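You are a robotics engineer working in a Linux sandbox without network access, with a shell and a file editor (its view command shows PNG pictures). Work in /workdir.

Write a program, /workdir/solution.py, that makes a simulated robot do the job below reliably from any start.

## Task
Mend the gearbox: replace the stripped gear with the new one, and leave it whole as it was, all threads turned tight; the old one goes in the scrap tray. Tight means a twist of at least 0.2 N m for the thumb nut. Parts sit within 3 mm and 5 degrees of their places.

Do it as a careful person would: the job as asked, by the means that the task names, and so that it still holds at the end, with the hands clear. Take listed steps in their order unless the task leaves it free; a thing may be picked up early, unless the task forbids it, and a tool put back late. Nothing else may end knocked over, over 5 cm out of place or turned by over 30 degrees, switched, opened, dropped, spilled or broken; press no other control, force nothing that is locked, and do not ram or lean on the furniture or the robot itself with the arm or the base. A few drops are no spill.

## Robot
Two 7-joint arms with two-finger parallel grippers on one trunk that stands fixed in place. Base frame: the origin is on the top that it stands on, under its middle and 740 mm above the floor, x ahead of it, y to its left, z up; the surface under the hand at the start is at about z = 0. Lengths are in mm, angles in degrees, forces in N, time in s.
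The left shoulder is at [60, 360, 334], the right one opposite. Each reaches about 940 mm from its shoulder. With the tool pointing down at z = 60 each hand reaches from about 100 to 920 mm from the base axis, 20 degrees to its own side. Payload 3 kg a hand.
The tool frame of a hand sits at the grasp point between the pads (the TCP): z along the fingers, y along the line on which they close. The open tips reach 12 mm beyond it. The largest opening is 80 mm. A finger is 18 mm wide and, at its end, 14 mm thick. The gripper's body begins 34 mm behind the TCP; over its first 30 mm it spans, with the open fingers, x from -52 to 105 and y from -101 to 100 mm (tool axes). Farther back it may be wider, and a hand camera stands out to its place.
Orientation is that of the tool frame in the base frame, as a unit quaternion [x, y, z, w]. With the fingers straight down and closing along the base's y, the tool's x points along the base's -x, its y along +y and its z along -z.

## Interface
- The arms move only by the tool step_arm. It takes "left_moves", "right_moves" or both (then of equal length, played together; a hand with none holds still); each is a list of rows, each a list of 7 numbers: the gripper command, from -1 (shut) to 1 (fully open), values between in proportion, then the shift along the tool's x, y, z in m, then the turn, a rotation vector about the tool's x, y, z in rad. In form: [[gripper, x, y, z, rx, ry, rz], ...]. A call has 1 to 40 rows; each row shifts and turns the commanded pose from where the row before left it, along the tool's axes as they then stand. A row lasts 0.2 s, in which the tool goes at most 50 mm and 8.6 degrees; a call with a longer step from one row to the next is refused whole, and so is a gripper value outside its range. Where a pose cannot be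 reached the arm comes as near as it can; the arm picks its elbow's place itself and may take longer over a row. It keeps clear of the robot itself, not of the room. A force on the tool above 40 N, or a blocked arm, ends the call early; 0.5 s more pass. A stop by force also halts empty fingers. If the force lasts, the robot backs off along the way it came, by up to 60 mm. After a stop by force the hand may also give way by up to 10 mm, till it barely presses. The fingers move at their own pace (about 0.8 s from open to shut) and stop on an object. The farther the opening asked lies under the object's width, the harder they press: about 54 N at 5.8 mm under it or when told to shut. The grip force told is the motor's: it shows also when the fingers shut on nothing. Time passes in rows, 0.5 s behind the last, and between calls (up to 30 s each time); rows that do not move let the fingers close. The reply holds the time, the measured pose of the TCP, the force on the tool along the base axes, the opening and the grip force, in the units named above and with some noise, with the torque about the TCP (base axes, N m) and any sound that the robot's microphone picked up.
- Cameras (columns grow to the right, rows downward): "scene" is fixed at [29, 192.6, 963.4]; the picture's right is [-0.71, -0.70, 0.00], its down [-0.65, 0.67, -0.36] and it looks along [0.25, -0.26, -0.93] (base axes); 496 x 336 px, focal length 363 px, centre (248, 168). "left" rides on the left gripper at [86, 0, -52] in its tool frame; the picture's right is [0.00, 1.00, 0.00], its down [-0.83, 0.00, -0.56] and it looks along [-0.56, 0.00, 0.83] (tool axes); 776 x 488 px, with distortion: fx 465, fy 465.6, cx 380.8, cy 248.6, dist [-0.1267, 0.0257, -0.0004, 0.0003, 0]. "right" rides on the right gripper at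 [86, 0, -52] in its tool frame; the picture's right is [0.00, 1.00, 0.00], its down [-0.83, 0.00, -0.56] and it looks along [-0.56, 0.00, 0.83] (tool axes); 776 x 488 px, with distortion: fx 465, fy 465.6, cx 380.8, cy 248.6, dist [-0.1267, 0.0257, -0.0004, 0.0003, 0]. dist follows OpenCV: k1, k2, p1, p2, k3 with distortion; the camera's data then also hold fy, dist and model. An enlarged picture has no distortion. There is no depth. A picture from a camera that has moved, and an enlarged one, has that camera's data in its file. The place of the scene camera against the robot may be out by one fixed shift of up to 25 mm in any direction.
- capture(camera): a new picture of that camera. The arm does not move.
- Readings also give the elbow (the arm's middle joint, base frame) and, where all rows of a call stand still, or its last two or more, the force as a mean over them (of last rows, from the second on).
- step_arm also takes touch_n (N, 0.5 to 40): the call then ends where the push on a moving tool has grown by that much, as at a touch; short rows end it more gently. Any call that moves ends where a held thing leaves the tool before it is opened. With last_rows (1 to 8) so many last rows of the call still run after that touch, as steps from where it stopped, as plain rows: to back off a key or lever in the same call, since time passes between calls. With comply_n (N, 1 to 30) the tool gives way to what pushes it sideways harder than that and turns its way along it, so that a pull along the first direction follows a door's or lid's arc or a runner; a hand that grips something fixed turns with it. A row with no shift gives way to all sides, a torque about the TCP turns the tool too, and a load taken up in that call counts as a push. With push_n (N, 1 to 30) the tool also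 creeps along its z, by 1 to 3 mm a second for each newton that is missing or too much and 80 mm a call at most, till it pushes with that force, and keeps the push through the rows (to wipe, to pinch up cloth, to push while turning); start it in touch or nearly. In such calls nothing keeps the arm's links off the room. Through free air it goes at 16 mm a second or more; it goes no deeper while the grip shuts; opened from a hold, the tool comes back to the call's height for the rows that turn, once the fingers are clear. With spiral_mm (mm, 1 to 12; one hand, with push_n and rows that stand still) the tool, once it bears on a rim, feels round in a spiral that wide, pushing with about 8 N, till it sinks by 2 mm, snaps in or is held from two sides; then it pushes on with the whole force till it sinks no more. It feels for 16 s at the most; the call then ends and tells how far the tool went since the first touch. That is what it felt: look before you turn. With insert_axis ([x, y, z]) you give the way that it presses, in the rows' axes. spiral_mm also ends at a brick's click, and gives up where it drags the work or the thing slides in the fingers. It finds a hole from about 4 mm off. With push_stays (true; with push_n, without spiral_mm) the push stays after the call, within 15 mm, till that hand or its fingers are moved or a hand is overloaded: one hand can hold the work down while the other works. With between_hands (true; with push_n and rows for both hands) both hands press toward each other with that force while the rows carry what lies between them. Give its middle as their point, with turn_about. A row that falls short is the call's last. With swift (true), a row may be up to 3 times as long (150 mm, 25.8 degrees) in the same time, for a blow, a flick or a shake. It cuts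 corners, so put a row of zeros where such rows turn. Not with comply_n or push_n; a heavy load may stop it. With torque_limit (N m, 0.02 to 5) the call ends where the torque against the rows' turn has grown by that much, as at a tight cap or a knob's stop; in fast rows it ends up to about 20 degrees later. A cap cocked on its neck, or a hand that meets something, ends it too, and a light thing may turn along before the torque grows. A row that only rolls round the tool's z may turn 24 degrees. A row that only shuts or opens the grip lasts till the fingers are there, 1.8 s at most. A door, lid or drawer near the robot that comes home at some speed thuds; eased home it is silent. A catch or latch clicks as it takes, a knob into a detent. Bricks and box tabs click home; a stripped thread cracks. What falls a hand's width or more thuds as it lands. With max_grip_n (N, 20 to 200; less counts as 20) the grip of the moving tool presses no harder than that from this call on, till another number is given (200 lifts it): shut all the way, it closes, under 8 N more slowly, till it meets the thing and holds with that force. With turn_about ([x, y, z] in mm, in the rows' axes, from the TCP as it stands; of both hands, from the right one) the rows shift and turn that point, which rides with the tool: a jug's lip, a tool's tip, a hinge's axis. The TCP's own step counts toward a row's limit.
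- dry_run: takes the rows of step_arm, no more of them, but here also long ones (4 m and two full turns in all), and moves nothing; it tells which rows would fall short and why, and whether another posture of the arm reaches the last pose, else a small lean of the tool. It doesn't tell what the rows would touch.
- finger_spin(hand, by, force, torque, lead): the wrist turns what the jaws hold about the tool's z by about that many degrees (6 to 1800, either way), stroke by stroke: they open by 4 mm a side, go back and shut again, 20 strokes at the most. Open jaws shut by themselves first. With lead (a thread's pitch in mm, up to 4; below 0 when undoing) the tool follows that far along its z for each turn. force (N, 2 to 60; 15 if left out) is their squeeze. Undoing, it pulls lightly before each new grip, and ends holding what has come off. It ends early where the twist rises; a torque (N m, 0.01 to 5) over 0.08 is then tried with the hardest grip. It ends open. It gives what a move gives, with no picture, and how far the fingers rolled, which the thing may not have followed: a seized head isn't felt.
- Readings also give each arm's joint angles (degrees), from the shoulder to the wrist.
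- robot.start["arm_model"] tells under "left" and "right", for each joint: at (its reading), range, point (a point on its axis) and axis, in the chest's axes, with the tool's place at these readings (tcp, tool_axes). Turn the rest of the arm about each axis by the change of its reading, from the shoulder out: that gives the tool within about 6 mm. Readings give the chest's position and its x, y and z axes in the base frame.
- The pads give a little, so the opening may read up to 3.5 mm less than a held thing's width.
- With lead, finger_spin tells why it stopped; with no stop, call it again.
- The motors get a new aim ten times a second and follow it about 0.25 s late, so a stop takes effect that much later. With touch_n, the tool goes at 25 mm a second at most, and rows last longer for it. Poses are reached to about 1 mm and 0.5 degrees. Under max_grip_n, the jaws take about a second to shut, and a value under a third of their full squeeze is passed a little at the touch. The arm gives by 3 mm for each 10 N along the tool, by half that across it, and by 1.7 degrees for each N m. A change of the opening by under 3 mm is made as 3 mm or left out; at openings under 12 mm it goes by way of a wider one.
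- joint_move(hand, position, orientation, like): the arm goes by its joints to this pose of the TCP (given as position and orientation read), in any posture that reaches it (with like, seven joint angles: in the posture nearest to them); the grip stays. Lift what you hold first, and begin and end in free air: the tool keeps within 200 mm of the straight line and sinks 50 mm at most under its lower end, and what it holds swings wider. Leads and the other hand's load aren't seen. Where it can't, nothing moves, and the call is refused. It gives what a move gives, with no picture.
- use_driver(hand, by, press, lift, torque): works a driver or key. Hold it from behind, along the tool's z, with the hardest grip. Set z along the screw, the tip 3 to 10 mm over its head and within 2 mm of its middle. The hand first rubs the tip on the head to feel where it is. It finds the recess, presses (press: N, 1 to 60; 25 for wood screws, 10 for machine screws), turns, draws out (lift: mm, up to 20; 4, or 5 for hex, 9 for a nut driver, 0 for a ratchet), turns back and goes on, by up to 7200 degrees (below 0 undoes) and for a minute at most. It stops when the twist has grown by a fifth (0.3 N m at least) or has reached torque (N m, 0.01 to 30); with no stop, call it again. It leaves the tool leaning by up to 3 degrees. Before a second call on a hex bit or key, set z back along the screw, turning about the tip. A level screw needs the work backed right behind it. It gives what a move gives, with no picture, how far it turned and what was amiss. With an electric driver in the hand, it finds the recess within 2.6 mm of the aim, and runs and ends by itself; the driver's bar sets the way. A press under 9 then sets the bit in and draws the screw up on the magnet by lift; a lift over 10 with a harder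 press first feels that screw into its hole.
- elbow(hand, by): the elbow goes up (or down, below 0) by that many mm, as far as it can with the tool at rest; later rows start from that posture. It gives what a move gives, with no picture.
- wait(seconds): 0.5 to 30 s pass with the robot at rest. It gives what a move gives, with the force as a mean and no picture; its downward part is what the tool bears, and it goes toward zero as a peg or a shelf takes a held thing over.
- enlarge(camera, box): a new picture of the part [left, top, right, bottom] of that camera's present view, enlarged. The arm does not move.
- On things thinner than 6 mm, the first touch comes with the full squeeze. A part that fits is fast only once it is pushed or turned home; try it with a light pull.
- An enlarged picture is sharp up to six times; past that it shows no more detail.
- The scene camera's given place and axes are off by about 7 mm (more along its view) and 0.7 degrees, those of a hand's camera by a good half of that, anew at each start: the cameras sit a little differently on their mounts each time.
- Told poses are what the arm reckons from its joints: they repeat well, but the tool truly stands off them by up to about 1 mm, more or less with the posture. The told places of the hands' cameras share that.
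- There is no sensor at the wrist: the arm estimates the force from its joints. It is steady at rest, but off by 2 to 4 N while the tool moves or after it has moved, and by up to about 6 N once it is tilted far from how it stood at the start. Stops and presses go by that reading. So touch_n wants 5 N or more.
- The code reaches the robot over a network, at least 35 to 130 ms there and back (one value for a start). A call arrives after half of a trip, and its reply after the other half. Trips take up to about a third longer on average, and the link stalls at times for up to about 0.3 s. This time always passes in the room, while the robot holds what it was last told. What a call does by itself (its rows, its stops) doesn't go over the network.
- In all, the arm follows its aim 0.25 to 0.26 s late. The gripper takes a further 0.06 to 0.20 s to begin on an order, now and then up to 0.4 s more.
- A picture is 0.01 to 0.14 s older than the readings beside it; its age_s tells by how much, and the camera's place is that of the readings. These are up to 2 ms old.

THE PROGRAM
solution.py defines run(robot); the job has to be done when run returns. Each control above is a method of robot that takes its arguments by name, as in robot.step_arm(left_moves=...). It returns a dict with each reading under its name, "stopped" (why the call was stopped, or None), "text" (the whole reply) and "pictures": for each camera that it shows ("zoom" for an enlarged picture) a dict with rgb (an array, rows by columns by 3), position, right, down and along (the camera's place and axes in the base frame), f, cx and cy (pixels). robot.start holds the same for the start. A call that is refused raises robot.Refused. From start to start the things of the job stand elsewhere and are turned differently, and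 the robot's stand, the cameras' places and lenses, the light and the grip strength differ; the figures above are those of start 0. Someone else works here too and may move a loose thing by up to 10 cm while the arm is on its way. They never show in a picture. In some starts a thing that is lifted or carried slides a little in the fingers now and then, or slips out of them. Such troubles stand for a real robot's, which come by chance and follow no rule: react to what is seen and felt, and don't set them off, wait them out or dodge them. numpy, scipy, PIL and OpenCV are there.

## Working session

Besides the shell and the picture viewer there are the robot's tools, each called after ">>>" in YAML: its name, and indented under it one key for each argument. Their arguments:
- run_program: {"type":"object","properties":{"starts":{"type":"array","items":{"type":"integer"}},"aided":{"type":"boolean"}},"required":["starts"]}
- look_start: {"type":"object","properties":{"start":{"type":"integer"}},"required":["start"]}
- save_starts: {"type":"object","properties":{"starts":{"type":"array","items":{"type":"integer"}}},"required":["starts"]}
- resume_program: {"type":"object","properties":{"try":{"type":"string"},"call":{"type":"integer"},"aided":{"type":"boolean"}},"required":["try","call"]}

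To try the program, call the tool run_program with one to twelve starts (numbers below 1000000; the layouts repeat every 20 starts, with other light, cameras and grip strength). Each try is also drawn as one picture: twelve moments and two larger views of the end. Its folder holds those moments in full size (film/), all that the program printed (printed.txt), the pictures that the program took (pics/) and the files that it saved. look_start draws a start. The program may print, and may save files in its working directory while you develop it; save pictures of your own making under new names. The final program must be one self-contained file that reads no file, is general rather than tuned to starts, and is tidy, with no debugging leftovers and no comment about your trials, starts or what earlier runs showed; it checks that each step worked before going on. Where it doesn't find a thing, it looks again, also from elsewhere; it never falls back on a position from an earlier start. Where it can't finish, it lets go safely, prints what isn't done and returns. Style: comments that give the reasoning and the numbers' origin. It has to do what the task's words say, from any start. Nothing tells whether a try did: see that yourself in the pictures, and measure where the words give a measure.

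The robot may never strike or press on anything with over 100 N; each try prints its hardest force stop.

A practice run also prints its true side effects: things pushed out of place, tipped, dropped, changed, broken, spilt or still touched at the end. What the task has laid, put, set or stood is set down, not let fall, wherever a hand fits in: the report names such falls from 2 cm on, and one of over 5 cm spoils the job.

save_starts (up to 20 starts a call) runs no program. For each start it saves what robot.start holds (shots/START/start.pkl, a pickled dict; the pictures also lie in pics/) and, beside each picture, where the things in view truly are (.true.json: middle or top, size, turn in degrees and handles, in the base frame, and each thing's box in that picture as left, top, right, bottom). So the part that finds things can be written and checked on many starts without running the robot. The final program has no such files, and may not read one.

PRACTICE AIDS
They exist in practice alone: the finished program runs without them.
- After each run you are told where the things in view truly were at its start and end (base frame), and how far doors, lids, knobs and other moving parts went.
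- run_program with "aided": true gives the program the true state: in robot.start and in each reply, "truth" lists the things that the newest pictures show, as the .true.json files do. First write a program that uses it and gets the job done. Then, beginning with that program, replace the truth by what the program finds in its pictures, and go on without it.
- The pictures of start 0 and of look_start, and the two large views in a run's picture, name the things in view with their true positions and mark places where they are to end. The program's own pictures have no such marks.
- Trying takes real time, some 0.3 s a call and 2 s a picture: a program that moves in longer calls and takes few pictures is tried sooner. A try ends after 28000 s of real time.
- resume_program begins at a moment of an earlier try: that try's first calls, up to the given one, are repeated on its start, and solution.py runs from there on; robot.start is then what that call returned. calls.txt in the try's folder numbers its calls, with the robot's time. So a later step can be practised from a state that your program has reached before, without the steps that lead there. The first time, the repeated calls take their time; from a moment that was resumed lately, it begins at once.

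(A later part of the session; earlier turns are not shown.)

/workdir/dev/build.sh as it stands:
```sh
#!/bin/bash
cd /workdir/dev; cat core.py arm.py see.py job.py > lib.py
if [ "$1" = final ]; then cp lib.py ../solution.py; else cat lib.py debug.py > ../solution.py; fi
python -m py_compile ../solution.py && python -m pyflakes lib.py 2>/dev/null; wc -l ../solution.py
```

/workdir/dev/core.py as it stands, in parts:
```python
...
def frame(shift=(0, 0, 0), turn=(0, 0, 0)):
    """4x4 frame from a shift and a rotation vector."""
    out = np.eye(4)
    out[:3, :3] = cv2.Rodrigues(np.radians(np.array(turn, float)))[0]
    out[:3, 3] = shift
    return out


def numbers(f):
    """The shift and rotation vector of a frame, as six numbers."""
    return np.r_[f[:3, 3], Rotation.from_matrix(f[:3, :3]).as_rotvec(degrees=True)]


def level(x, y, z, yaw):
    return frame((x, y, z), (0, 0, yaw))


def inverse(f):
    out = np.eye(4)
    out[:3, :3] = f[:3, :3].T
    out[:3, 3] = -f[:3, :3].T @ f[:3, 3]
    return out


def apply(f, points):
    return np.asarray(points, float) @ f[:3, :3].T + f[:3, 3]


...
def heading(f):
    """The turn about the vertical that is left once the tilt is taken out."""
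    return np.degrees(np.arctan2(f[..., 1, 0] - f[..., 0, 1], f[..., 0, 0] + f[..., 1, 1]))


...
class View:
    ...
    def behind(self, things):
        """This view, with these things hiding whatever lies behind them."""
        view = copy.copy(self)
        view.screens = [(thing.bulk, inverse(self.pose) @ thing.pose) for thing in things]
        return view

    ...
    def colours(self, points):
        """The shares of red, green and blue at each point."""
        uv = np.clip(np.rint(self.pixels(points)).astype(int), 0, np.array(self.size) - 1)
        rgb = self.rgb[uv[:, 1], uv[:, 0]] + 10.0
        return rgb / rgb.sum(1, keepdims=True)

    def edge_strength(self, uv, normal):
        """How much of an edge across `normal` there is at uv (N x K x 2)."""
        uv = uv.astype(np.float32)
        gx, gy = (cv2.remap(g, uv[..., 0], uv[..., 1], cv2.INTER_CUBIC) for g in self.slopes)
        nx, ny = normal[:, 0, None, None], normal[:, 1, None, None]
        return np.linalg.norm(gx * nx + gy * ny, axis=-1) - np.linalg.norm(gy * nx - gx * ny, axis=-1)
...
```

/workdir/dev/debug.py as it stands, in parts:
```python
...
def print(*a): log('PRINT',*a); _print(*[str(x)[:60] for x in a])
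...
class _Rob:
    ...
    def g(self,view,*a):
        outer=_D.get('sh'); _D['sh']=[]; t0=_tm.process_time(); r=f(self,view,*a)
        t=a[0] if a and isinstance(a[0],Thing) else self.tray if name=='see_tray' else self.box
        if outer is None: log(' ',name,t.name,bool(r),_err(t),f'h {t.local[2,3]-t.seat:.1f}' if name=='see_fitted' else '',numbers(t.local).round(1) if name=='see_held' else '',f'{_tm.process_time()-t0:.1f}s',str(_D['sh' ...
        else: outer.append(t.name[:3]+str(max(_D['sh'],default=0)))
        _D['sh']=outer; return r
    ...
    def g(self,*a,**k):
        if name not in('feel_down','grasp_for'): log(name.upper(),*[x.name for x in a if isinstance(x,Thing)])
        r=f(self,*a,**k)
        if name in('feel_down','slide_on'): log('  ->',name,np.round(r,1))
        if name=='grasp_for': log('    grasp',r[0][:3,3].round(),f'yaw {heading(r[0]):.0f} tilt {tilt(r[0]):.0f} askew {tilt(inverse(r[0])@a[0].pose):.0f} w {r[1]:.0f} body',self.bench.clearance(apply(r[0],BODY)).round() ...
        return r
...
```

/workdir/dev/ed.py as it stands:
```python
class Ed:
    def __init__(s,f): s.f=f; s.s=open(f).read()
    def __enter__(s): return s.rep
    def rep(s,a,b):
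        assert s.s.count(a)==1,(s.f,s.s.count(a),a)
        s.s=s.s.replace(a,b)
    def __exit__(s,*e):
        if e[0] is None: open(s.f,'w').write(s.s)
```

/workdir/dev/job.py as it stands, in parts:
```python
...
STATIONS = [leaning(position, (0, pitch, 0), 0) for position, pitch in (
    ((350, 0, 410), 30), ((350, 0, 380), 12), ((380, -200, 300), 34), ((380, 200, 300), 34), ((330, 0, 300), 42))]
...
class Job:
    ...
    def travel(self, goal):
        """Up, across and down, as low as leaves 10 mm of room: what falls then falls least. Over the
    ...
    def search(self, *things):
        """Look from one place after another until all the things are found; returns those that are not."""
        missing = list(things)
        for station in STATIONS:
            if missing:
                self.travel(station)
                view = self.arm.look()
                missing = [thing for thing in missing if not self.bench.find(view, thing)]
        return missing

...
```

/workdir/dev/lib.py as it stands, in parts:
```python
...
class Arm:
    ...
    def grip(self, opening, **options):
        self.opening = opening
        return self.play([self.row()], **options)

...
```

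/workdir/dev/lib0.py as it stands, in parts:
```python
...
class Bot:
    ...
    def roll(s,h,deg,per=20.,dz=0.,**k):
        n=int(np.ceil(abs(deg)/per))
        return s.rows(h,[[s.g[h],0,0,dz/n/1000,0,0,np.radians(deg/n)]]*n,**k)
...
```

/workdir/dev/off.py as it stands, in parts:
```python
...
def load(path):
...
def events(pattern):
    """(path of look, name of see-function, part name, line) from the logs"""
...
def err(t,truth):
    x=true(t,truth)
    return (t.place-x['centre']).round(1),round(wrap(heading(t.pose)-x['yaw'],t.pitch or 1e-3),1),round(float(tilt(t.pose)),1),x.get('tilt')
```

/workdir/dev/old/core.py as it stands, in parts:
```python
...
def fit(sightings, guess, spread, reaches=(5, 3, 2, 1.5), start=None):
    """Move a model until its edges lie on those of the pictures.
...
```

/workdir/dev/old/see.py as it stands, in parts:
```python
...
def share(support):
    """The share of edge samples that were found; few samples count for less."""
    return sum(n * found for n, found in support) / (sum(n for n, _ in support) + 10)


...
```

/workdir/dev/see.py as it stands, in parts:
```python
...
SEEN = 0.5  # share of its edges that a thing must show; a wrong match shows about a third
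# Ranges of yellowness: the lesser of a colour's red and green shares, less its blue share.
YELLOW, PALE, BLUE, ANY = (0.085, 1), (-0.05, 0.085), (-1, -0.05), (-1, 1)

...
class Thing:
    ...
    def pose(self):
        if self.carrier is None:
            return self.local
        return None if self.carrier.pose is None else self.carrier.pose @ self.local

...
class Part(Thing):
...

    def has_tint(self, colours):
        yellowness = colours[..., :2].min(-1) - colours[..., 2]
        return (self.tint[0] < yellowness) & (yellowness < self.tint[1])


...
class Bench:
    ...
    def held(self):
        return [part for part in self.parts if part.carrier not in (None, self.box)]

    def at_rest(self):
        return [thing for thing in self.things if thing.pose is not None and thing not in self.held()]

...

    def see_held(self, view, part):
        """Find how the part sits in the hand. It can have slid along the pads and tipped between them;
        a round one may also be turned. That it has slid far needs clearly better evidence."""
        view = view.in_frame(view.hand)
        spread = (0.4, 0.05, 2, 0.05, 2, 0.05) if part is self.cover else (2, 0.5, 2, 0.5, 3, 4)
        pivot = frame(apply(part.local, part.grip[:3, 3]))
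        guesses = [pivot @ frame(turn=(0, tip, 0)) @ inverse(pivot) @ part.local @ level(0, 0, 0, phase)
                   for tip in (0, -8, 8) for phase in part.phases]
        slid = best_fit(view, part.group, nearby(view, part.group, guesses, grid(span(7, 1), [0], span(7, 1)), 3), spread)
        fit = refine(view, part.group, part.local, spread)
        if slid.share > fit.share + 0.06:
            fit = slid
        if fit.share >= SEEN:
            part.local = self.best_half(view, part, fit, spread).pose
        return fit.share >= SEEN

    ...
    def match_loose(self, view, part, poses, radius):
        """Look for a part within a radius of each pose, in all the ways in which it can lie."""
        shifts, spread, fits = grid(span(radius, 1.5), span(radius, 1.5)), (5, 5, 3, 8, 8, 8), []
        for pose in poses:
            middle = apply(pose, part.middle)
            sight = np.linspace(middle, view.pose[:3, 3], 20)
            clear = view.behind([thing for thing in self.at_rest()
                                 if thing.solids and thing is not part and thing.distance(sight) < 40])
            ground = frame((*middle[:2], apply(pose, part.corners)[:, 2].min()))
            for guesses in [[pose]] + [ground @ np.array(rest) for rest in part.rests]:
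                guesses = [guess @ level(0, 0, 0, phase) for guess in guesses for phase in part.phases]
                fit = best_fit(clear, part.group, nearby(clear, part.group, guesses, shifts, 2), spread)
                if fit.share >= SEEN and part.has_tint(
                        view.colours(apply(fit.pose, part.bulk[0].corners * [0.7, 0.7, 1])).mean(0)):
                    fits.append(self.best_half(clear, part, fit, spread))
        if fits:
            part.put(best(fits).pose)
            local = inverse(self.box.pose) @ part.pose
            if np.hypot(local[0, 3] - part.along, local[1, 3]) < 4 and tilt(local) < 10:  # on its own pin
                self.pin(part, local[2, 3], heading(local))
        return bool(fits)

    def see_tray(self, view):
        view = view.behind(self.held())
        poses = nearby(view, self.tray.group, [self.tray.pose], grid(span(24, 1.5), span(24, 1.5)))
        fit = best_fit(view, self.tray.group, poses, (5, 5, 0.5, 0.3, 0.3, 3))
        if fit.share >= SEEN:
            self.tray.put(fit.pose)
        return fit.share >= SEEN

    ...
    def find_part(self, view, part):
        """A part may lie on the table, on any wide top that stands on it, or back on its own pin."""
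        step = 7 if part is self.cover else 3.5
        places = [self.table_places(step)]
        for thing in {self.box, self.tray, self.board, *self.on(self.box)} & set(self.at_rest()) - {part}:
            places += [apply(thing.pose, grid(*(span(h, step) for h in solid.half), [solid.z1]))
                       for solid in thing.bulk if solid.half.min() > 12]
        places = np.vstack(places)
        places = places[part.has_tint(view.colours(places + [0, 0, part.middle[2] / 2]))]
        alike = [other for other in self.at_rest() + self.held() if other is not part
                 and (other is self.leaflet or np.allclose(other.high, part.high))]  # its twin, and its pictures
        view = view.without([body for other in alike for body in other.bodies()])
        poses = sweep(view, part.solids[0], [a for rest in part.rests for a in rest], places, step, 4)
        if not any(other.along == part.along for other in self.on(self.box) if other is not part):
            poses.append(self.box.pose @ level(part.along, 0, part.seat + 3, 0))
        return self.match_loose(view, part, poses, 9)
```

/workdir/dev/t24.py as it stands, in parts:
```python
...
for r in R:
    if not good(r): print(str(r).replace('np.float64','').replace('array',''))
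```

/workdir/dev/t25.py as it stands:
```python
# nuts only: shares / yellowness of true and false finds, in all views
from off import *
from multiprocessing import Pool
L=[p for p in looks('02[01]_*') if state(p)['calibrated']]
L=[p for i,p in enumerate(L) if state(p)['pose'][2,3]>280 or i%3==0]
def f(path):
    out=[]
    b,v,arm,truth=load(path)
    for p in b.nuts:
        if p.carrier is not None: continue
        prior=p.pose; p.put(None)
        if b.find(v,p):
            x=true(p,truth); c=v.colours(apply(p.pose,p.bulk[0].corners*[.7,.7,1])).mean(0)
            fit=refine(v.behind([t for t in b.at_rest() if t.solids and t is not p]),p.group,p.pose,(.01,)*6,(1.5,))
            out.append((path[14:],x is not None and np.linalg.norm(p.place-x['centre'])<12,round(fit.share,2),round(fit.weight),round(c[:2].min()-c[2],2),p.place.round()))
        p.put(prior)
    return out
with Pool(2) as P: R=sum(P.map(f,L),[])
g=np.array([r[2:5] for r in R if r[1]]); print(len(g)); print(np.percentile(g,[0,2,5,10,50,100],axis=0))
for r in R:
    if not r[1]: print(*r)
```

```bash
cd /workdir/dev && python - <<'E'
from ed import Ed
with Ed('core.py') as rep:
    rep('''        return rgb / rgb.sum(1, keepdims=True)
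''','''        return rgb / rgb.sum(1, keepdims=True)

    def yellowness(self, points):
        """The lesser of the red and green shares, less the blue share."""
        colours = self.colours(points)
        return colours[:, :2].min(1) - colours[:, 2]
''')
with Ed('see.py') as rep:
    rep('''# Ranges of yellowness: the lesser of a colour's red and green shares, less its blue share.
YELLOW, PALE, BLUE, ANY = (0.085, 1), (-0.05, 0.085), (-1, -0.05), (-1, 1)''','''# Ranges of yellowness. Brass has 0.24 (0.12 in glare), the stripped gear 0.17, the board 0.1, the table 0.03.
YELLOW, PALE, BLUE, ANY = (0.1, 1), (-0.05, 0.09), (-1, -0.05), (-1, 1)''')
    rep('''    def has_tint(self, colours):
        yellowness = colours[..., :2].min(-1) - colours[..., 2]
        return (self.tint[0] < yellowness) & (yellowness < self.tint[1])
''','''    def has_tint(self, yellowness):
        return (self.tint[0] < yellowness) & (yellowness < self.tint[1])
''')
    rep('''            clear = view.behind([thing for thing in self.at_rest()
''','''            clear = view.behind([thing for thing in self.at_rest() + self.held()
''')
    rep('''                if fit.share >= SEEN and part.has_tint(
                        view.colours(apply(fit.pose, part.bulk[0].corners * [0.7, 0.7, 1])).mean(0)):
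''','''                if fit.share >= SEEN and fit.weight > 15 and self.looks_like(view, part, fit.pose):
''')
    rep('''    def see_tray(self, view):''','''    def looks_like(self, view, part, pose):
        """Has it the part's colour? A nut's few edges also fit on bits of the stripped gear or the
        board, so it must be yellower than four fifths of what surrounds it."""
        inside = view.yellowness(apply(pose, part.bulk[0].corners * [0.7, 0.7, 1])).mean()
        turns = np.arange(20) * np.pi / 10
        around = view.yellowness(apply(pose, part.middle) + 19 * np.c_[np.cos(turns), np.sin(turns)] @ view.pose[:3, :2].T)
        return part.has_tint(inside) and (part not in self.nuts or inside > np.percentile(around, 80) + 0.05)

    def see_tray(self, view):''')
    rep("part.has_tint(view.colours(places + [0, 0, part.middle[2] / 2]))","part.has_tint(view.yellowness(places + [0, 0, part.middle[2] / 2]))")
with Ed('job.py') as rep:
    rep('''        for station in STATIONS:
            if missing:
                self.travel(station)
''','''        for station in np.roll(STATIONS, -self.misses // 2, axis=0):
            if missing:
                self.travel(station)
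''')
E
sed -i 's/np.roll(STATIONS, -self.misses \/\/ 2, axis=0)/np.roll(STATIONS, -(self.misses \/\/ 3), axis=0)/' job.py
./build.sh;  time OMP_NUM_THREADS=1 python t25.py
```

```text
1585 ../solution.py
117
[[ 0.51 17.    0.1 ]
 [ 0.65 21.24  0.12]
 [ 0.72 34.6   0.15]
 [ 0.74 38.    0.17]
 [ 0.82 64.    0.24]
 [ 0.91 85.    0.26]]
021_start7/v029 False 0.54 22 0.12 [358. -92.  40.]
real	2m21.055s
user	4m30.581s
sys	0m2.617s
```

```bash
cd /workdir/dev && cat > t26.py <<'E'
# in-hand fits from the nominal grip; absent-part shares; survey finds
from off import *
from multiprocessing import Pool
ev=[e for e in events('02[01]_*') if e[1]=='see_held']
def f(e):
    b,v,arm,truth=load(e[0]); p=b.held()[0]
    if p is b.cover:
        y=90*np.sign(heading(p.local)); g=apply(p.local,p.grip[:3,3]); p.local=frame((g[0],0,g[2]))@level(0,0,0,y)@inverse(p.grip)
    before=p.local.copy(); ok=b.see_held(v,p)
    return e[0][14:],p.name,ok,err(p,truth),(p.local[:3,3]-before[:3,3]).round(1),numbers(p.local@inverse(before))[3:].round(1)
with Pool(2) as P: R=P.map(f,ev)
for n in sorted({r[1] for r in R}):
    r=[x for x in R if x[1]==n]; E=np.array([x[3][0] for x in r]); print(n,len(r),sum(x[2] for x in r),'mean',E.mean(0),'sd',E.std(0),'max',abs(E).max(0),'yaw',max(abs(x[3][1]) for x in r))
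for r in R:
    if r[1]=='cover' or not r[2] or abs(r[4]).max()>2.5: print(*[str(x).replace('np.float64','').replace('array','') for x in r])
E
time OMP_NUM_THREADS=1 python t26.py
```

```text
blue gear 33 33 mean [ 0.08 -0.02  0.52] sd [0.51 0.51 0.58] max [1.2 1.2 1.6] yaw 8.2
cover 53 37 mean [-0.08  0.54  0.03] sd [1.16 0.65 0.98] max [4.4 2.2 4.3] yaw 1.0
new gear 19 19 mean [ 0.27 -0.04  0.49] sd [0.53 0.55 0.61] max [1.6 1.4 1.5] yaw 1.3
stripped gear 16 16 mean [-0.78  0.24  0.7 ] sd [1.44 2.66 0.5 ] max [3.5 3.7 2. ] yaw 1.0
thumb nut 65 65 mean [ 0.31 -0.07  0.25] sd [0.55 0.6  0.71] max [1.4 2.3 2.8] yaw 0.0
020_start0/v025 cover False (([-1.2,  1. ,  0.1]), (0.0), 0.4, 0) [0. 0. 0.] [0. 0. 0.]
020_start0/v040 cover True (([-0.7,  0.5, -0.3]), (0.7), 0.4, 0) [ 0.2 -0.   0.1] [-0. -0.  0.]
020_start2/v014 cover True (([ 1.1,  0.2, -0.3]), (-0.2), 0.8, 0) [ 1.5  0.  -0.7] [ 0.  -1.1  0. ]
020_start2/v033 cover True (([ 1.2, -0.3,  0.2]), (0.7), 0.8, 0) [ 0.5 -0.  -0.3] [ 0.1  0.  -0.1]
020_start5/v020 cover True (([-0.5, -0.2,  0.9]), (-0.0), 0.5, 0) [ 0.3 -0.  -0.1] [ 0.1 -0.2 -0. ]
020_start5/v036 cover True (([-1.7, -0.3, -0.3]), (0.2), 0.3, 0) [ 1.9 -0.  -4.9] [ 0.  -0.1 -0. ]
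020_start5/v037 cover True (([-1.3, -0.7,  0.4]), (0.2), 0.5, 0) [0.  0.  0.1] [ 0.  -0.1 -0. ]
021_start1/v018 cover True (([-0.1,  1. ,  0.9]), (0.2), 1.2, 0) [-0.1 -0.   0.8] [-0.  -1.1  0. ]
021_start1/v036 cover True (([-0.4,  0.6,  0.2]), (0.2), 0.9, 1) [-0.1 -0.   1. ] [-0.  -1.1  0. ]
021_start1/v037 cover False (([-0.9,  1.5, -0.7]), (0.2), 1.3, 2) [0. 0. 0.] [0. 0. 0.]
021_start1/v038 cover False (([-1.6,  1.1, -2.2]), (0.8), 7.2, 7) [0. 0. 0.] [0. 0. 0.]
021_start1/v039 cover False (([-0.8,  0.9, -1.5]), (0.5), 6.0, 6) [0. 0. 0.] [0. 0. 0.]
021_start1/v040 cover True (([-1. ,  0.4,  0.2]), (0.5), 2.0, 1) [-0.   0.   0.6] [-0.  -1.3  0. ]
021_start1/v041 cover True (([-0.9,  1.5, -0.9]), (0.2), 1.6, 2) [ 0.2 -0.  -0.4] [ 0.   0.8 -0. ]
021_start1/v042 cover False (([-1.9,  1.5, -0.7]), (0.4), 2.2, 1) [0. 0. 0.] [0. 0. 0.]
021_start1/v043 cover False (([0.7, 0.2, 0.9]), (0.0), 0.5, 0) [0. 0. 0.] [0. 0. 0.]
021_start1/v044 cover False (([-1.9,  1.5, -1.1]), (0.8), 0.9, 3) [0. 0. 0.] [0. 0. 0.]
021_start1/v045 cover True (([-1.2,  0.7, -0.6]), (0.1), 0.6, 1) [ 0.1 -0.   0.1] [ 0.   0.2 -0. ]
021_start1/v046 cover True (([-0.3,  0.4, -0.4]), (0.1), 1.2, 1) [-0.  -0.   0.4] [-0.  -0.4  0. ]
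021_start1/v047 cover True (([-0.3,  0.6, -0.2]), (0.0), 0.9, 1) [-0.  -0.   0.3] [ 0.  -0.2 -0. ]
021_start10/v019 cover True (([-0.3,  0.9, -0.1]), (0.0), 0.4, 0) [ 0.5 -0.   0.4] [ 0.  -0.2 -0. ]
021_start10/v034 cover True (([ 0.1,  0.2, -0.4]), (-0.7), 0.4, 0) [ 0.  -0.  -0.2] [-0.  0.  0.]
021_start11/v019 cover True (([1. , 1.1, 0.4]), (-0.4), 0.8, 0) [ 0.1 -0.  -0.4] [-0.   0.9  0. ]
021_start11/v037 cover True (([ 0.6,  1.1, -0.1]), (-0.5), 0.8, 0) [ 0.2 -0.  -0.1] [ 0.   0.6 -0. ]
021_start12/v015 cover True (([1. , 0.2, 1. ]), (-0.0), 0.2, 0) [ 0.5  0.  -0.1] [-0.  0.  0.]
021_start12/v034 cover True (([ 0.9, -0.8,  0.7]), (0.0), 0.4, 1) [ 0.  -0.  -0.5] [ 0.  -0.3 -0. ]
021_start13/v014 cover True (([ 1. ,  1. , -0.3]), (-0.7), 1.7, 0) [ 0.4 -0.  -0.5] [ 0.   1.7 -0. ]
021_start13/v033 cover True (([ 1.6,  0.3, -0. ]), (0.3), 1.2, 1) [ 0.2 -0.   0.8] [ 0.   1.2 -0. ]
021_start14/v014 cover True (([ 1.7,  0.2, -0.6]), (-0.3), 0.6, 0) [ 0.5  0.  -0.3] [-0.  -0.7  0.1]
021_start14/v033 cover True (([ 1. , -0.5, -0.9]), (0.5), 0.6, 1) [ 0.4 -0.  -0.6] [ 0.1  0.6 -0.1]
021_start3/v021 cover True (([-0.6,  1. ,  0.8]), (-0.4), 1.0, 0) [ 0.1 -0.   0.6] [ 0.   0.8 -0. ]
021_start4/v019 cover True (([ 0.5, -0.1,  0.4]), (-0.6), 0.5, 0) [ 0.2 -0.  -0. ] [ 0.1 -0.1 -0.1]
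021_start4/v036 cover True (([-0.5,  0.5,  0.8]), (-0.5), 0.8, 1) [-0.  -0.   0.6] [ 0.1  0.2 -0.1]
021_start4/v037 cover True (([ 0.2,  0.5, -1.1]), (-0.5), 2.3, 2) [-0.7  0.   0.5] [ 0.  -1.3 -0. ]
021_start6/v014 cover True (([-0.6,  1. , -0.2]), (0.3), 0.1, 0) [ 0.4 -0.   0.1] [ 0.  0. -0.]
021_start6/v036 cover True (([ 0.1,  1.6, -0. ]), (-0.1), 1.1, 1) [-0.8 -0.   0.8] [-0.   1.1  0. ]
021_start6/v037 cover True (([0.7, 1. , 1.3]), (-0.1), 2.7, 2) [0.3 0.  0.3] [-0.  -0.9  0. ]
021_start6/v038 cover True (([-0.5,  0.8, -0.2]), (0.1), 1.5, 0) [ 0.  -0.   0.3] [-0.  -0.7  0. ]
021_start7/v015 cover True (([-0.3, -0.3, -0.1]), (0.7), 0.9, 0) [ 0.4 -0.  -0.5] [ 0.  -0.3 -0. ]
021_start7/v035 cover True (([ 0.1, -0. ,  0.7]), (-0.1), 1.0, 0) [0.2 0.  0.5] [-0.  -1.2  0. ]
021_start8/v015 cover True (([ 1.3, -0.5,  1.1]), (-0.7), 0.2, 0) [-0.2  0.   0.2] [ 0.  -0.1 -0. ]
021_start8/v034 cover True (([ 1.9, -0.3,  1.2]), (0.1), 0.7, 1) [-0.3  0.   0.3] [ 0.   0.7 -0. ]
021_start9/v016 cover True (([-0.5,  0.7,  0.3]), (0.6), 0.4, 0) [-0.1 -0.  -0.2] [-0.  -0.2  0. ]
021_start9/v036 cover True (([-0.8,  0.1,  0. ]), (1.0), 0.6, 0) [-0.  -0.  -0.2] [-0.   0.2  0. ]
021_start9/v037 cover False (([-0.4,  0.9,  0.3]), (0.0), 2.1, 2) [0. 0. 0.] [0. 0. 0.]
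021_start9/v038 cover False (([0. , 1.1, 1. ]), (-0.3), 3.1, 2) [0. 0. 0.] [0. 0. 0.]
021_start9/v039 cover False (([4.4, 2.2, 4.3]), (-0.1), 5.1, 5) [0. 0. 0.] [0. 0. 0.]
021_start9/v040 cover False (([-1.4, -0.2, -1. ]), (0.4), 2.7, 1) [0. 0. 0.] [0. 0. 0.]
021_start9/v041 cover False (([ 0. ,  0.8, -0.3]), (0.4), 4.2, 3) [0. 0. 0.] [0. 0. 0.]
021_start9/v042 cover False (([1.1, 1.4, 1.3]), (-0.4), 4.4, 2) [0. 0. 0.] [0. 0. 0.]
021_start9/v043 cover False (([-1.5,  0.4, -0.6]), (-0.1), 4.6, 4) [0. 0. 0.] [0. 0. 0.]
021_start9/v044 cover False (([-1.3,  0.3, -1.5]), (-0.2), 4.9, 4) [0. 0. 0.] [0. 0. 0.]
021_start9/v045 cover False (([-0.9,  0.1, -1.1]), (0.3), 4.9, 4) [0. 0. 0.] [0. 0. 0.]
real	0m49.353s
user	1m33.358s
sys	0m1.132s
```

>>> run_program:
  starts: [0,1,3,6,9,12,15,16,17,18,19]
  aided: true

```text
start 0: the program ran to its end; ended at 781 s after 325 calls; force stops 0; side effects: none; picture: runs/027_start0/film.png
truly, at the start (base frame, mm): gearbox base middle [291.0, 16.0, 39.0], turned -97.0 degrees; red gear middle [298.0, 79.0, 44.0], turned -97.0 degrees; new gear middle [248.0, -216.0, 24.0], turned 51.0 degrees; blue gear middle [289.0, -1.0, 49.0], turned -97.0 degrees; green gear middle [284.0, -45.0, 49.0], turned -97.0 degrees; clear cover middle [291.0, 16.0, 70.0], turned -97.0 degrees; thumb nut middle [303.0, 118.0, 72.0], turned -97.0 degrees; thumb nut middle [279.0, -85.0, 72.0], turned -97.0 degrees; stripped gear middle [297.0, 39.0, 44.0], turned -97.0 degrees; scrap top [287.0, 300.0, 4.0], turned -101.0 degrees; gearbox leaflet middle [543.0, 17.0, 133.0], turned -89.0 degrees; scrap tray middle [287.0, 300.0, 14.0], turned -101.0 degrees; gear board middle [285.0, -222.0, 12.0], turned -55.0 degrees
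truly, at the end (base frame, mm): gearbox base middle [291.0, 17.0, 39.0], turned -96.0 degrees; red gear middle [298.0, 79.0, 44.0], turned -96.0 degrees; new gear middle [294.0, 39.0, 44.0], turned 155.0 degrees; blue gear middle [290.0, 0.0, 49.0], turned -96.0 degrees; green gear middle [285.0, -45.0, 49.0], turned -96.0 degrees; clear cover middle [291.0, 17.0, 69.0], turned -96.0 degrees; thumb nut middle [302.0, 118.0, 72.0], turned -142.0 degrees; thumb nut middle [280.0, -85.0, 72.0], turned 39.0 degrees; stripped gear middle [288.0, 302.0, 19.0], turned -150.0 degrees; scrap top [287.0, 300.0, 4.0], turned -101.0 degrees
The gearbox is mended, and the stripped gear lies in the scr

start 1: the program ran to its end; ended at 914 s after 367 calls; force stops 0; side effects: none; picture: runs/027_start1/film.png
truly, at the start (base frame, mm): gearbox base middle [285.0, 112.0, 39.0], turned -119.0 degrees; red gear middle [315.0, 167.0, 44.0], turned -119.0 degrees; new gear middle [301.0, -129.0, 24.0], turned 167.0 degrees; blue gear middle [276.0, 97.0, 49.0], turned -119.0 degrees; green gear middle [255.0, 57.0, 49.0], turned -119.0 degrees; clear cover middle [285.0, 112.0, 70.0], turned -119.0 degrees; thumb nut middle [334.0, 201.0, 72.0], turned -119.0 degrees; thumb nut middle [235.0, 22.0, 72.0], turned -119.0 degrees; stripped gear middle [298.0, 130.0, 44.0], turned -119.0 degrees; scrap top [284.0, 372.0, 4.0], turned -90.0 degrees; gearbox leaflet middle [544.0, 120.0, 133.0], turned -91.0 degrees; scrap tray middle [284.0, 372.0, 14.0], turned -90.0 degrees; gear board middle [318.0, -80.0, 12.0], turned -90.0 degrees
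truly, at the end (base frame, mm): gearbox base middle [285.0, 111.0, 39.0], turned -119.0 degrees; red gear middle [315.0, 166.0, 44.0], turned -119.0 degrees; new gear middle [295.0, 131.0, 44.0], turned 61.0 degrees; blue gear middle [276.0, 96.0, 49.0], turned -151.0 degrees; green gear middle [255.0, 56.0, 49.0], turned -119.0 degrees; clear cover middle [285.0, 111.0, 69.0], turned -119.0 degrees
the fingers missed the new gear
the new gear has moved
The gearbox is mended, and the stripped gear lies in the scr

start 3: the program ran to its end; ended at 780 s after 332 calls; force stops 0; side effects: none; picture: runs/027_start3/film.png
truly, at the start (base frame, mm): gearbox base middle [316.0, 31.0, 39.0], turned -75.0 degrees; red gear middle [300.0, 92.0, 44.0], turned -75.0 degrees; new gear middle [278.0, -172.0, 24.0], turned -58.0 degrees; blue gear middle [321.0, 15.0, 49.0], turned -75.0 degrees; green gear middle [332.0, -28.0, 49.0], turned -75.0 degrees; clear cover middle [316.0, 31.0, 70.0], turned -75.0 degrees; thumb nut middle [290.0, 130.0, 72.0], turned -75.0 degrees; stripped gear middle [313.0, 54.0, 44.0], turned -75.0 degrees; scrap top [297.0, 280.0, 4.0], turned -69.0 degrees; gearbox leaflet middle [519.0, -40.0, 133.0], turned -89.0 degrees; scrap tray middle [297.0, 280.0, 14.0], turned -69.0 degrees; gear board middle [226.0, -182.0, 12.0], turned -103.0 degrees
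truly, at the end (base frame, mm): gearbox base middle [317.0, 32.0, 39.0], turned -74.0 degrees; red gear middle [299.0, 92.0, 44.0], turned -74.0 degrees; new gear middle [310.0, 54.0, 44.0], turned -146.0 degrees; blue gear middle [321.0, 15.0, 49.0], turned -156.0 degrees; green gear middle [333.0, -28.0, 49.0], turned -75.0 degrees; clear cover middle [316.0, 32.0, 69.0], turned -75.0 degrees; thumb nut middle [289.0, 130.0, 72.0], turned -87.0 degrees; thumb nut middle [344.0, -67.0, 72.0], turned 117.0 degrees; stripped gear middle [296.0, 284.0, 19.0], turned 9.0 degrees; scrap top [297.0, 280.0, 4.0], turned -69.0 degrees
The gearbox is mended, and the stripped gear lies in the scr

start 6: the program ran to its end; ended at 1097 s after 517 calls; force stops 3, the hardest at 40 N; side effects: none; picture: runs/027_start6/film.png
truly, at the start (base frame, mm): gearbox base middle [193.0, -118.0, 39.0], turned -60.0 degrees; red gear middle [161.0, -64.0, 44.0], turned -60.0 degrees; new gear middle [348.0, -356.0, 24.0], turned 68.0 degrees; blue gear middle [201.0, -133.0, 49.0], turned -60.0 degrees; green gear middle [224.0, -172.0, 49.0], turned -60.0 degrees; clear cover middle [193.0, -118.0, 70.0], turned -60.0 degrees; thumb nut middle [142.0, -30.0, 72.0], turned -60.0 degrees; thumb nut middle [244.0, -206.0, 72.0], turned -60.0 degrees; stripped gear middle [184.0, -97.0, 44.0], turned -60.0 degrees; scrap top [292.0, 165.0, 4.0], turned -115.0 degrees; gearbox leaflet middle [579.0, -122.0, 133.0], turned -91.0 degrees; gear board middle [333.0, -328.0, 12.0], turned -82.0 degrees
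truly, at the end (base frame, mm): gearbox base middle [191.0, -113.0, 39.0], turned -61.0 degrees; red gear middle [160.0, -58.0, 44.0], turned -61.0 degrees; new gear middle [180.0, -93.0, 44.0], turned 83.0 degrees; blue gear middle [199.0, -128.0, 49.0], turned -77.0 degrees; green gear middle [221.0, -167.0, 49.0], turned -61.0 degrees; clear cover middle [191.0, -113.0, 69.0], turned -61.0 degrees; thumb nut middle [141.0, -24.0, 72.0], turned -68.0 degrees; thumb nut middle [241.0, -202.0, 72.0], turned -166.0 degrees; stripped gear middle [291.0, 167.0, 19.0], turned 120.0 degrees; scrap top [292.0, 165.0, 4.0], turned -115.0 degrees
stopped in row 2 (left hand): the force on the tool passed i
stopped in row 1 (left hand): the force on the tool passed i
The gearbox is mended, and the stripped gear lies in the scr

start 9: the program ran to its end; ended at 1025 s after 406 calls; force stops 0; side effects: none; picture: runs/027_start9/film.png
truly, at the start (base frame, mm): gearbox base middle [322.0, -80.0, 39.0], turned -68.0 degrees; red gear middle [299.0, -22.0, 44.0], turned -68.0 degrees; new gear middle [408.0, -317.0, 23.0], turned 14.0 degrees; blue gear middle [328.0, -96.0, 49.0], turned -68.0 degrees; green gear middle [345.0, -138.0, 49.0], turned -68.0 degrees; clear cover middle [322.0, -80.0, 70.0], turned -68.0 degrees; thumb nut middle [284.0, 15.0, 72.0], turned -68.0 degrees; thumb nut middle [360.0, -175.0, 72.0], turned -68.0 degrees; stripped gear middle [316.0, -58.0, 44.0], turned -68.0 degrees; scrap top [311.0, 172.0, 4.0], turned 35.0 degrees; gearbox leaflet middle [602.0, 4.0, 133.0], turned -97.0 degrees; gear board middle [343.0, -319.0, 12.0], turned -71.0 degrees; scrap tray middle [311.0, 172.0, 14.0], turned 35.0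 degrees
truly, at the end (base frame, mm): gearbox base middle [324.0, -77.0, 39.0], turned -68.0 degrees; red gear middle [301.0, -18.0, 44.0], turned -68.0 degrees; new gear middle [316.0, -55.0, 44.0], turned -32.0 degrees; blue gear middle [330.0, -92.0, 49.0], turned -166.0 degrees; green gear middle [347.0, -134.0, 49.0], turned -69.0 degrees; clear cover middle [325.0, -77.0, 69.0], turned -68.0 degrees; thumb nut middle [286.0, 18.0, 72.0], turned 44.0 degrees; thumb nut middle [362.0, -172.0, 72.0], turned 124.0 degrees; stripped gear middle [311.0, 180.0, 19.0], turned 15.0 degrees; scrap top [311.0, 172.0, 4.0], turned 35.0 degrees
The gearbox is mended, and the stripped gear lies in the scr

start 12: the program ran to its end; ended at 992 s after 445 calls; force stops 0; side effects: none; picture: runs/027_start12/film.png
truly, at the start (base frame, mm): gearbox base middle [259.0, -2.0, 39.0], turned -168.0 degrees; red gear middle [320.0, 12.0, 44.0], turned -168.0 degrees; new gear middle [434.0, -240.0, 22.0], turned -8.0 degrees; blue gear middle [242.0, -5.0, 49.0], turned -168.0 degrees; green gear middle [198.0, -15.0, 49.0], turned -168.0 degrees; clear cover middle [259.0, -2.0, 70.0], turned -168.0 degrees; thumb nut middle [358.0, 20.0, 72.0], turned -168.0 degrees; thumb nut middle [159.0, -23.0, 72.0], turned -168.0 degrees; stripped gear middle [282.0, 0.0, 44.0], turned -168.0 degrees; scrap top [298.0, 244.0, 4.0], turned -152.0 degrees; gearbox leaflet middle [603.0, 71.0, 133.0], turned -95.0 degrees; gear board middle [394.0, -185.0, 12.0], turned -127.0 degrees; scrap tray middle [298.0, 244.0, 14.0], turned -152.0 degrees
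truly, at the end (base frame, mm): gearbox base middle [241.0, -5.0, 39.0], turned -172.0 degrees; red gear middle [303.0, 4.0, 44.0], turned -172.0 degrees; new gear middle [263.0, -2.0, 44.0], turned 7.0 degrees; blue gear middle [224.0, -8.0, 49.0], turned -172.0 degrees; green gear middle [179.0, -14.0, 49.0], turned -171.0 degrees; clear cover middle [241.0, -4.0, 69.0], turned -172.0 degrees; thumb nut middle [342.0, 9.0, 72.0], turned -119.0 degrees; thumb nut middle [140.0, -19.0, 72.0], turned -156.0 degrees; stripped gear middle [300.0, 244.0, 19.0], turned -150.0 degrees; scrap top [298.0, 244.0, 4.0], turned -152.0 degrees
the fingers missed the thumb nut
the gearbox was not in its place
The gearbox is mended, and the stripped gear lies in the scr

start 15: the program ran to its end; ended at 850 s after 349 calls; force stops 0; side effects: none; picture: runs/027_start15/film.png
truly, at the start (base frame, mm): gearbox base middle [284.0, -121.0, 39.0], turned -47.0 degrees; red gear middle [241.0, -75.0, 44.0], turned -47.0 degrees; new gear middle [359.0, -319.0, 24.0], turned 137.0 degrees; blue gear middle [296.0, -134.0, 49.0], turned -47.0 degrees; green gear middle [327.0, -167.0, 49.0], turned -47.0 degrees; clear cover middle [284.0, -121.0, 70.0], turned -47.0 degrees; thumb nut middle [215.0, -47.0, 72.0], turned -47.0 degrees; thumb nut middle [354.0, -196.0, 72.0], turned -47.0 degrees; stripped gear middle [271.0, -102.0, 44.0], turned -47.0 degrees; scrap top [369.0, 141.0, 4.0], turned 130.0 degrees; gear board middle [403.0, -337.0, 12.0], turned -114.0 degrees; gearbox leaflet middle [609.0, -39.0, 133.0], turned -86.0 degrees; scrap tray middle [369.0, 141.0, 14.0], turned 130.0 degrees
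truly, at the end (base frame, mm): gearbox base middle [289.0, -112.0, 39.0], turned -53.0 degrees; red gear middle [250.0, -62.0, 44.0], turned -52.0 degrees; new gear middle [275.0, -94.0, 44.0], turned 127.0 degrees; blue gear middle [299.0, -126.0, 49.0], turned -68.0 degrees; green gear middle [326.0, -161.0, 49.0], turned -54.0 degrees; clear cover middle [289.0, -113.0, 69.0], turned -53.0 degrees; thumb nut middle [227.0, -31.0, 72.0], turned -171.0 degrees; thumb nut middle [351.0, -193.0, 72.0], turned -170.0 degrees; stripped gear middle [370.0, 141.0, 19.0], turned 0.0 degrees; scrap top [369.0, 141.0, 4.0], turned 130.0 degrees
the fingers missed the thumb nut
the gearbox was not in its place
The gearbox is mended, and the stripped gear lies in the scr

start 16: the program ran to its end; ended at 241 s after 99 calls; force stops 0; side effects: gb nut1 is still touched; picture: runs/027_start16/film.png
truly, at the start (base frame, mm): gearbox base middle [227.0, 69.0, 39.0], turned -39.0 degrees; red gear middle [178.0, 108.0, 44.0], turned -39.0 degrees; new gear middle [328.0, -216.0, 22.0], turned 34.0 degrees; blue gear middle [240.0, 58.0, 49.0], turned -39.0 degrees; green gear middle [275.0, 30.0, 49.0], turned -39.0 degrees; clear cover middle [227.0, 69.0, 70.0], turned -39.0 degrees; thumb nut middle [147.0, 133.0, 72.0], turned -39.0 degrees; thumb nut middle [306.0, 5.0, 72.0], turned -39.0 degrees; stripped gear middle [211.0, 86.0, 44.0], turned -39.0 degrees; scrap top [322.0, 333.0, 4.0], turned -82.0 degrees; gearbox leaflet middle [537.0, 27.0, 133.0], turned -84.0 degrees; scrap tray middle [322.0, 333.0, 14.0], turned -82.0 degrees
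truly, at the end (base frame, mm): gearbox base middle [226.0, 69.0, 39.0], turned -39.0 degrees; red gear middle [177.0, 108.0, 44.0], turned -39.0 degrees; new gear middle [328.0, -216.0, 22.0], turned 34.0 degrees; blue gear middle [240.0, 58.0, 49.0], turned -39.0 degrees; green gear middle [275.0, 30.0, 49.0], turned -39.0 degrees; clear cover middle [226.0, 69.0, 70.0], turned -39.0 degrees; thumb nut middle [379.0, 0.0, 244.0], turned 145.0 degrees; thumb nut middle [306.0, 5.0, 72.0], turned -39.0 degrees; stripped gear middle [210.0, 86.0, 44.0], turned -39.0 degrees; scrap top [322.0, 333.0, 4.0], turned -82.0 degrees; gearbox leaflet middle [537.0, 27.0, 133.0], turned -84.0 degrees; gear board middle [259.0, -174.0, 12.0], turned -79.0 degrees; scrap tray middle [322.0, 333.0, 14.0], turned -82.0 degrees
something is in the way of the thumb nut
a move was refused: it found no way there; nothing moved
a move was refused: it found no way there; nothing moved
a move was refused: it found no way there; nothing moved
a move was refused: it found no way there; nothing moved
a move was refused: it found no way there; nothing moved
a move was refused: it found no way there; nothing moved
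a move was refused: it found no way there; nothing moved
a move was refused: it found no way there; nothing moved
a move was refused: it found no way there; nothing moved
a move was refused: it found no way there; nothing moved
a move was refused: it found no way there; nothing moved
Not done: taking off the thumb nut, and all that comes after
a move was refused: it found no way there; nothing moved
a move was refused: it found no way there; nothing moved
a move was refused: it found no way there; nothing moved
a move was refused: it found no way there; nothing moved
Not done: taking the hand away.

start 17: the program ran to its end; ended at 321 s after 181 calls; force stops 0; side effects: none; picture: runs/027_start17/film.png
truly, at the start (base frame, mm): gearbox base middle [388.0, -55.0, 39.0], turned -89.0 degrees; red gear middle [387.0, 8.0, 44.0], turned -89.0 degrees; new gear middle [276.0, -301.0, 22.0], turned -124.0 degrees; blue gear middle [388.0, -72.0, 49.0], turned -89.0 degrees; green gear middle [389.0, -117.0, 49.0], turned -89.0 degrees; clear cover middle [388.0, -55.0, 70.0], turned -89.0 degrees; thumb nut middle [387.0, 47.0, 72.0], turned -89.0 degrees; thumb nut middle [389.0, -157.0, 72.0], turned -89.0 degrees; stripped gear middle [391.0, -31.0, 44.0], turned -89.0 degrees; scrap top [296.0, 242.0, 4.0], turned -80.0 degrees; gearbox leaflet middle [583.0, -43.0, 133.0], turned -88.0 degrees; scrap tray middle [296.0, 242.0, 14.0], turned -80.0 degrees; gear board middle [324.0, -244.0, 12.0], turned -95.0 degrees
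truly, at the end (base frame, mm): gearbox base middle [388.0, -54.0, 39.0], turned -89.0 degrees; red gear middle [387.0, 9.0, 44.0], turned -89.0 degrees; new gear middle [276.0, -301.0, 22.0], turned -124.0 degrees; blue gear middle [388.0, -71.0, 49.0], turned -89.0 degrees; green gear middle [388.0, -116.0, 49.0], turned -89.0 degrees; clear cover middle [388.0, -54.0, 70.0], turned -89.0 degrees; thumb nut middle [129.0, 309.0, 12.0], turned 154.0 degrees; thumb nut middle [389.0, -156.0, 72.0], turned -89.0 degrees; stripped gear middle [390.0, -31.0, 44.0], turned -89.0 degrees; scrap top [296.0, 242.0, 4.0], turned -80.0 degrees
the thumb nut slipped out of the fingers
the thumb nut was not in its place
the thumb nut has moved
the thumb nut was not in its place
the thumb nut has moved
the thumb nut has moved
the thumb nut has moved
the thumb nut has moved
the thumb nut has moved
the thumb nut has moved
the thumb nut has moved
the thumb nut has moved
Not done: taking off the thumb nut, and all that comes after

start 18: the program ran to its end; ended at 782 s after 331 calls; force stops 0; side effects: none; picture: runs/027_start18/film.png
truly, at the start (base frame, mm): gearbox base middle [303.0, 18.0, 39.0], turned -122.0 degrees; red gear middle [337.0, 71.0, 44.0], turned -122.0 degrees; new gear middle [252.0, -213.0, 24.0], turned 24.0 degrees; blue gear middle [294.0, 4.0, 49.0], turned -122.0 degrees; green gear middle [270.0, -35.0, 49.0], turned -122.0 degrees; clear cover middle [303.0, 18.0, 70.0], turned -122.0 degrees; thumb nut middle [357.0, 104.0, 72.0], turned -122.0 degrees; thumb nut middle [249.0, -68.0, 72.0], turned -122.0 degrees; stripped gear middle [318.0, 36.0, 44.0], turned -122.0 degrees; scrap top [274.0, 298.0, 4.0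], turned -160.0 degrees; gearbox leaflet middle [525.0, 70.0, 133.0], turned -90.0 degrees; scrap tray middle [274.0, 298.0, 14.0], turned -160.0 degrees; gear board middle [258.0, -178.0, 12.0], turned -85.0 degrees
truly, at the end (base frame, mm): gearbox base middle [303.0, 20.0, 39.0], turned -123.0 degrees; red gear middle [337.0, 73.0, 44.0], turned -123.0 degrees; new gear middle [316.0, 39.0, 44.0], turned 58.0 degrees; blue gear middle [294.0, 6.0, 49.0], turned 24.0 degrees; green gear middle [270.0, -32.0, 49.0], turned -123.0 degrees; clear cover middle [304.0, 20.0, 69.0], turned -123.0 degrees; thumb nut middle [359.0, 106.0, 72.0], turned -168.0 degrees; thumb nut middle [248.0, -66.0, 72.0], turned -156.0 degrees; stripped gear middle [276.0, 300.0, 19.0], turned -135.0 degrees; scrap top [274.0, 298.0, 4.0], turned -160.0 degrees
The gearbox is mended, and the stripped gear lies in the scr

start 19: the program ran to its end; ended at 807 s after 341 calls; force stops 0; side effects: none; picture: runs/027_start19/film.png
truly, at the start (base frame, mm): gearbox base middle [332.0, -37.0, 39.0], turned -86.0 degrees; red gear middle [327.0, 26.0, 44.0], turned -86.0 degrees; new gear middle [295.0, -286.0, 24.0], turned 36.0 degrees; blue gear middle [333.0, -54.0, 49.0], turned -86.0 degrees; green gear middle [337.0, -99.0, 49.0], turned -86.0 degrees; clear cover middle [332.0, -37.0, 70.0], turned -86.0 degrees; thumb nut middle [324.0, 65.0, 72.0], turned -86.0 degrees; thumb nut middle [340.0, -139.0, 72.0], turned -86.0 degrees; stripped gear middle [333.0, -14.0, 44.0], turned -86.0 degrees; scrap top [242.0, 238.0, 4.0], turned -112.0 degrees; gearbox leaflet middle [534.0, -80.0, 133.0], turned -97.0 degrees
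truly, at the end (base frame, mm): gearbox base middle [333.0, -36.0, 39.0], turned -85.0 degrees; red gear middle [328.0, 27.0, 44.0], turned -85.0 degrees; new gear middle [331.0, -13.0, 44.0], turned -14.0 degrees; blue gear middle [334.0, -53.0, 49.0], turned -69.0 degrees; green gear middle [338.0, -98.0, 49.0], turned -85.0 degrees; clear cover middle [333.0, -36.0, 69.0], turned -85.0 degrees; thumb nut middle [324.0, 66.0, 72.0], turned -101.0 degrees; thumb nut middle [341.0, -138.0, 72.0], turned 121.0 degrees; stripped gear middle [241.0, 239.0, 19.0], turned -135.0 degrees; scrap top [242.0, 238.0, 4.0], turned -112.0 degrees
The gearbox is mended, and the stripped gear lies in the scr
```

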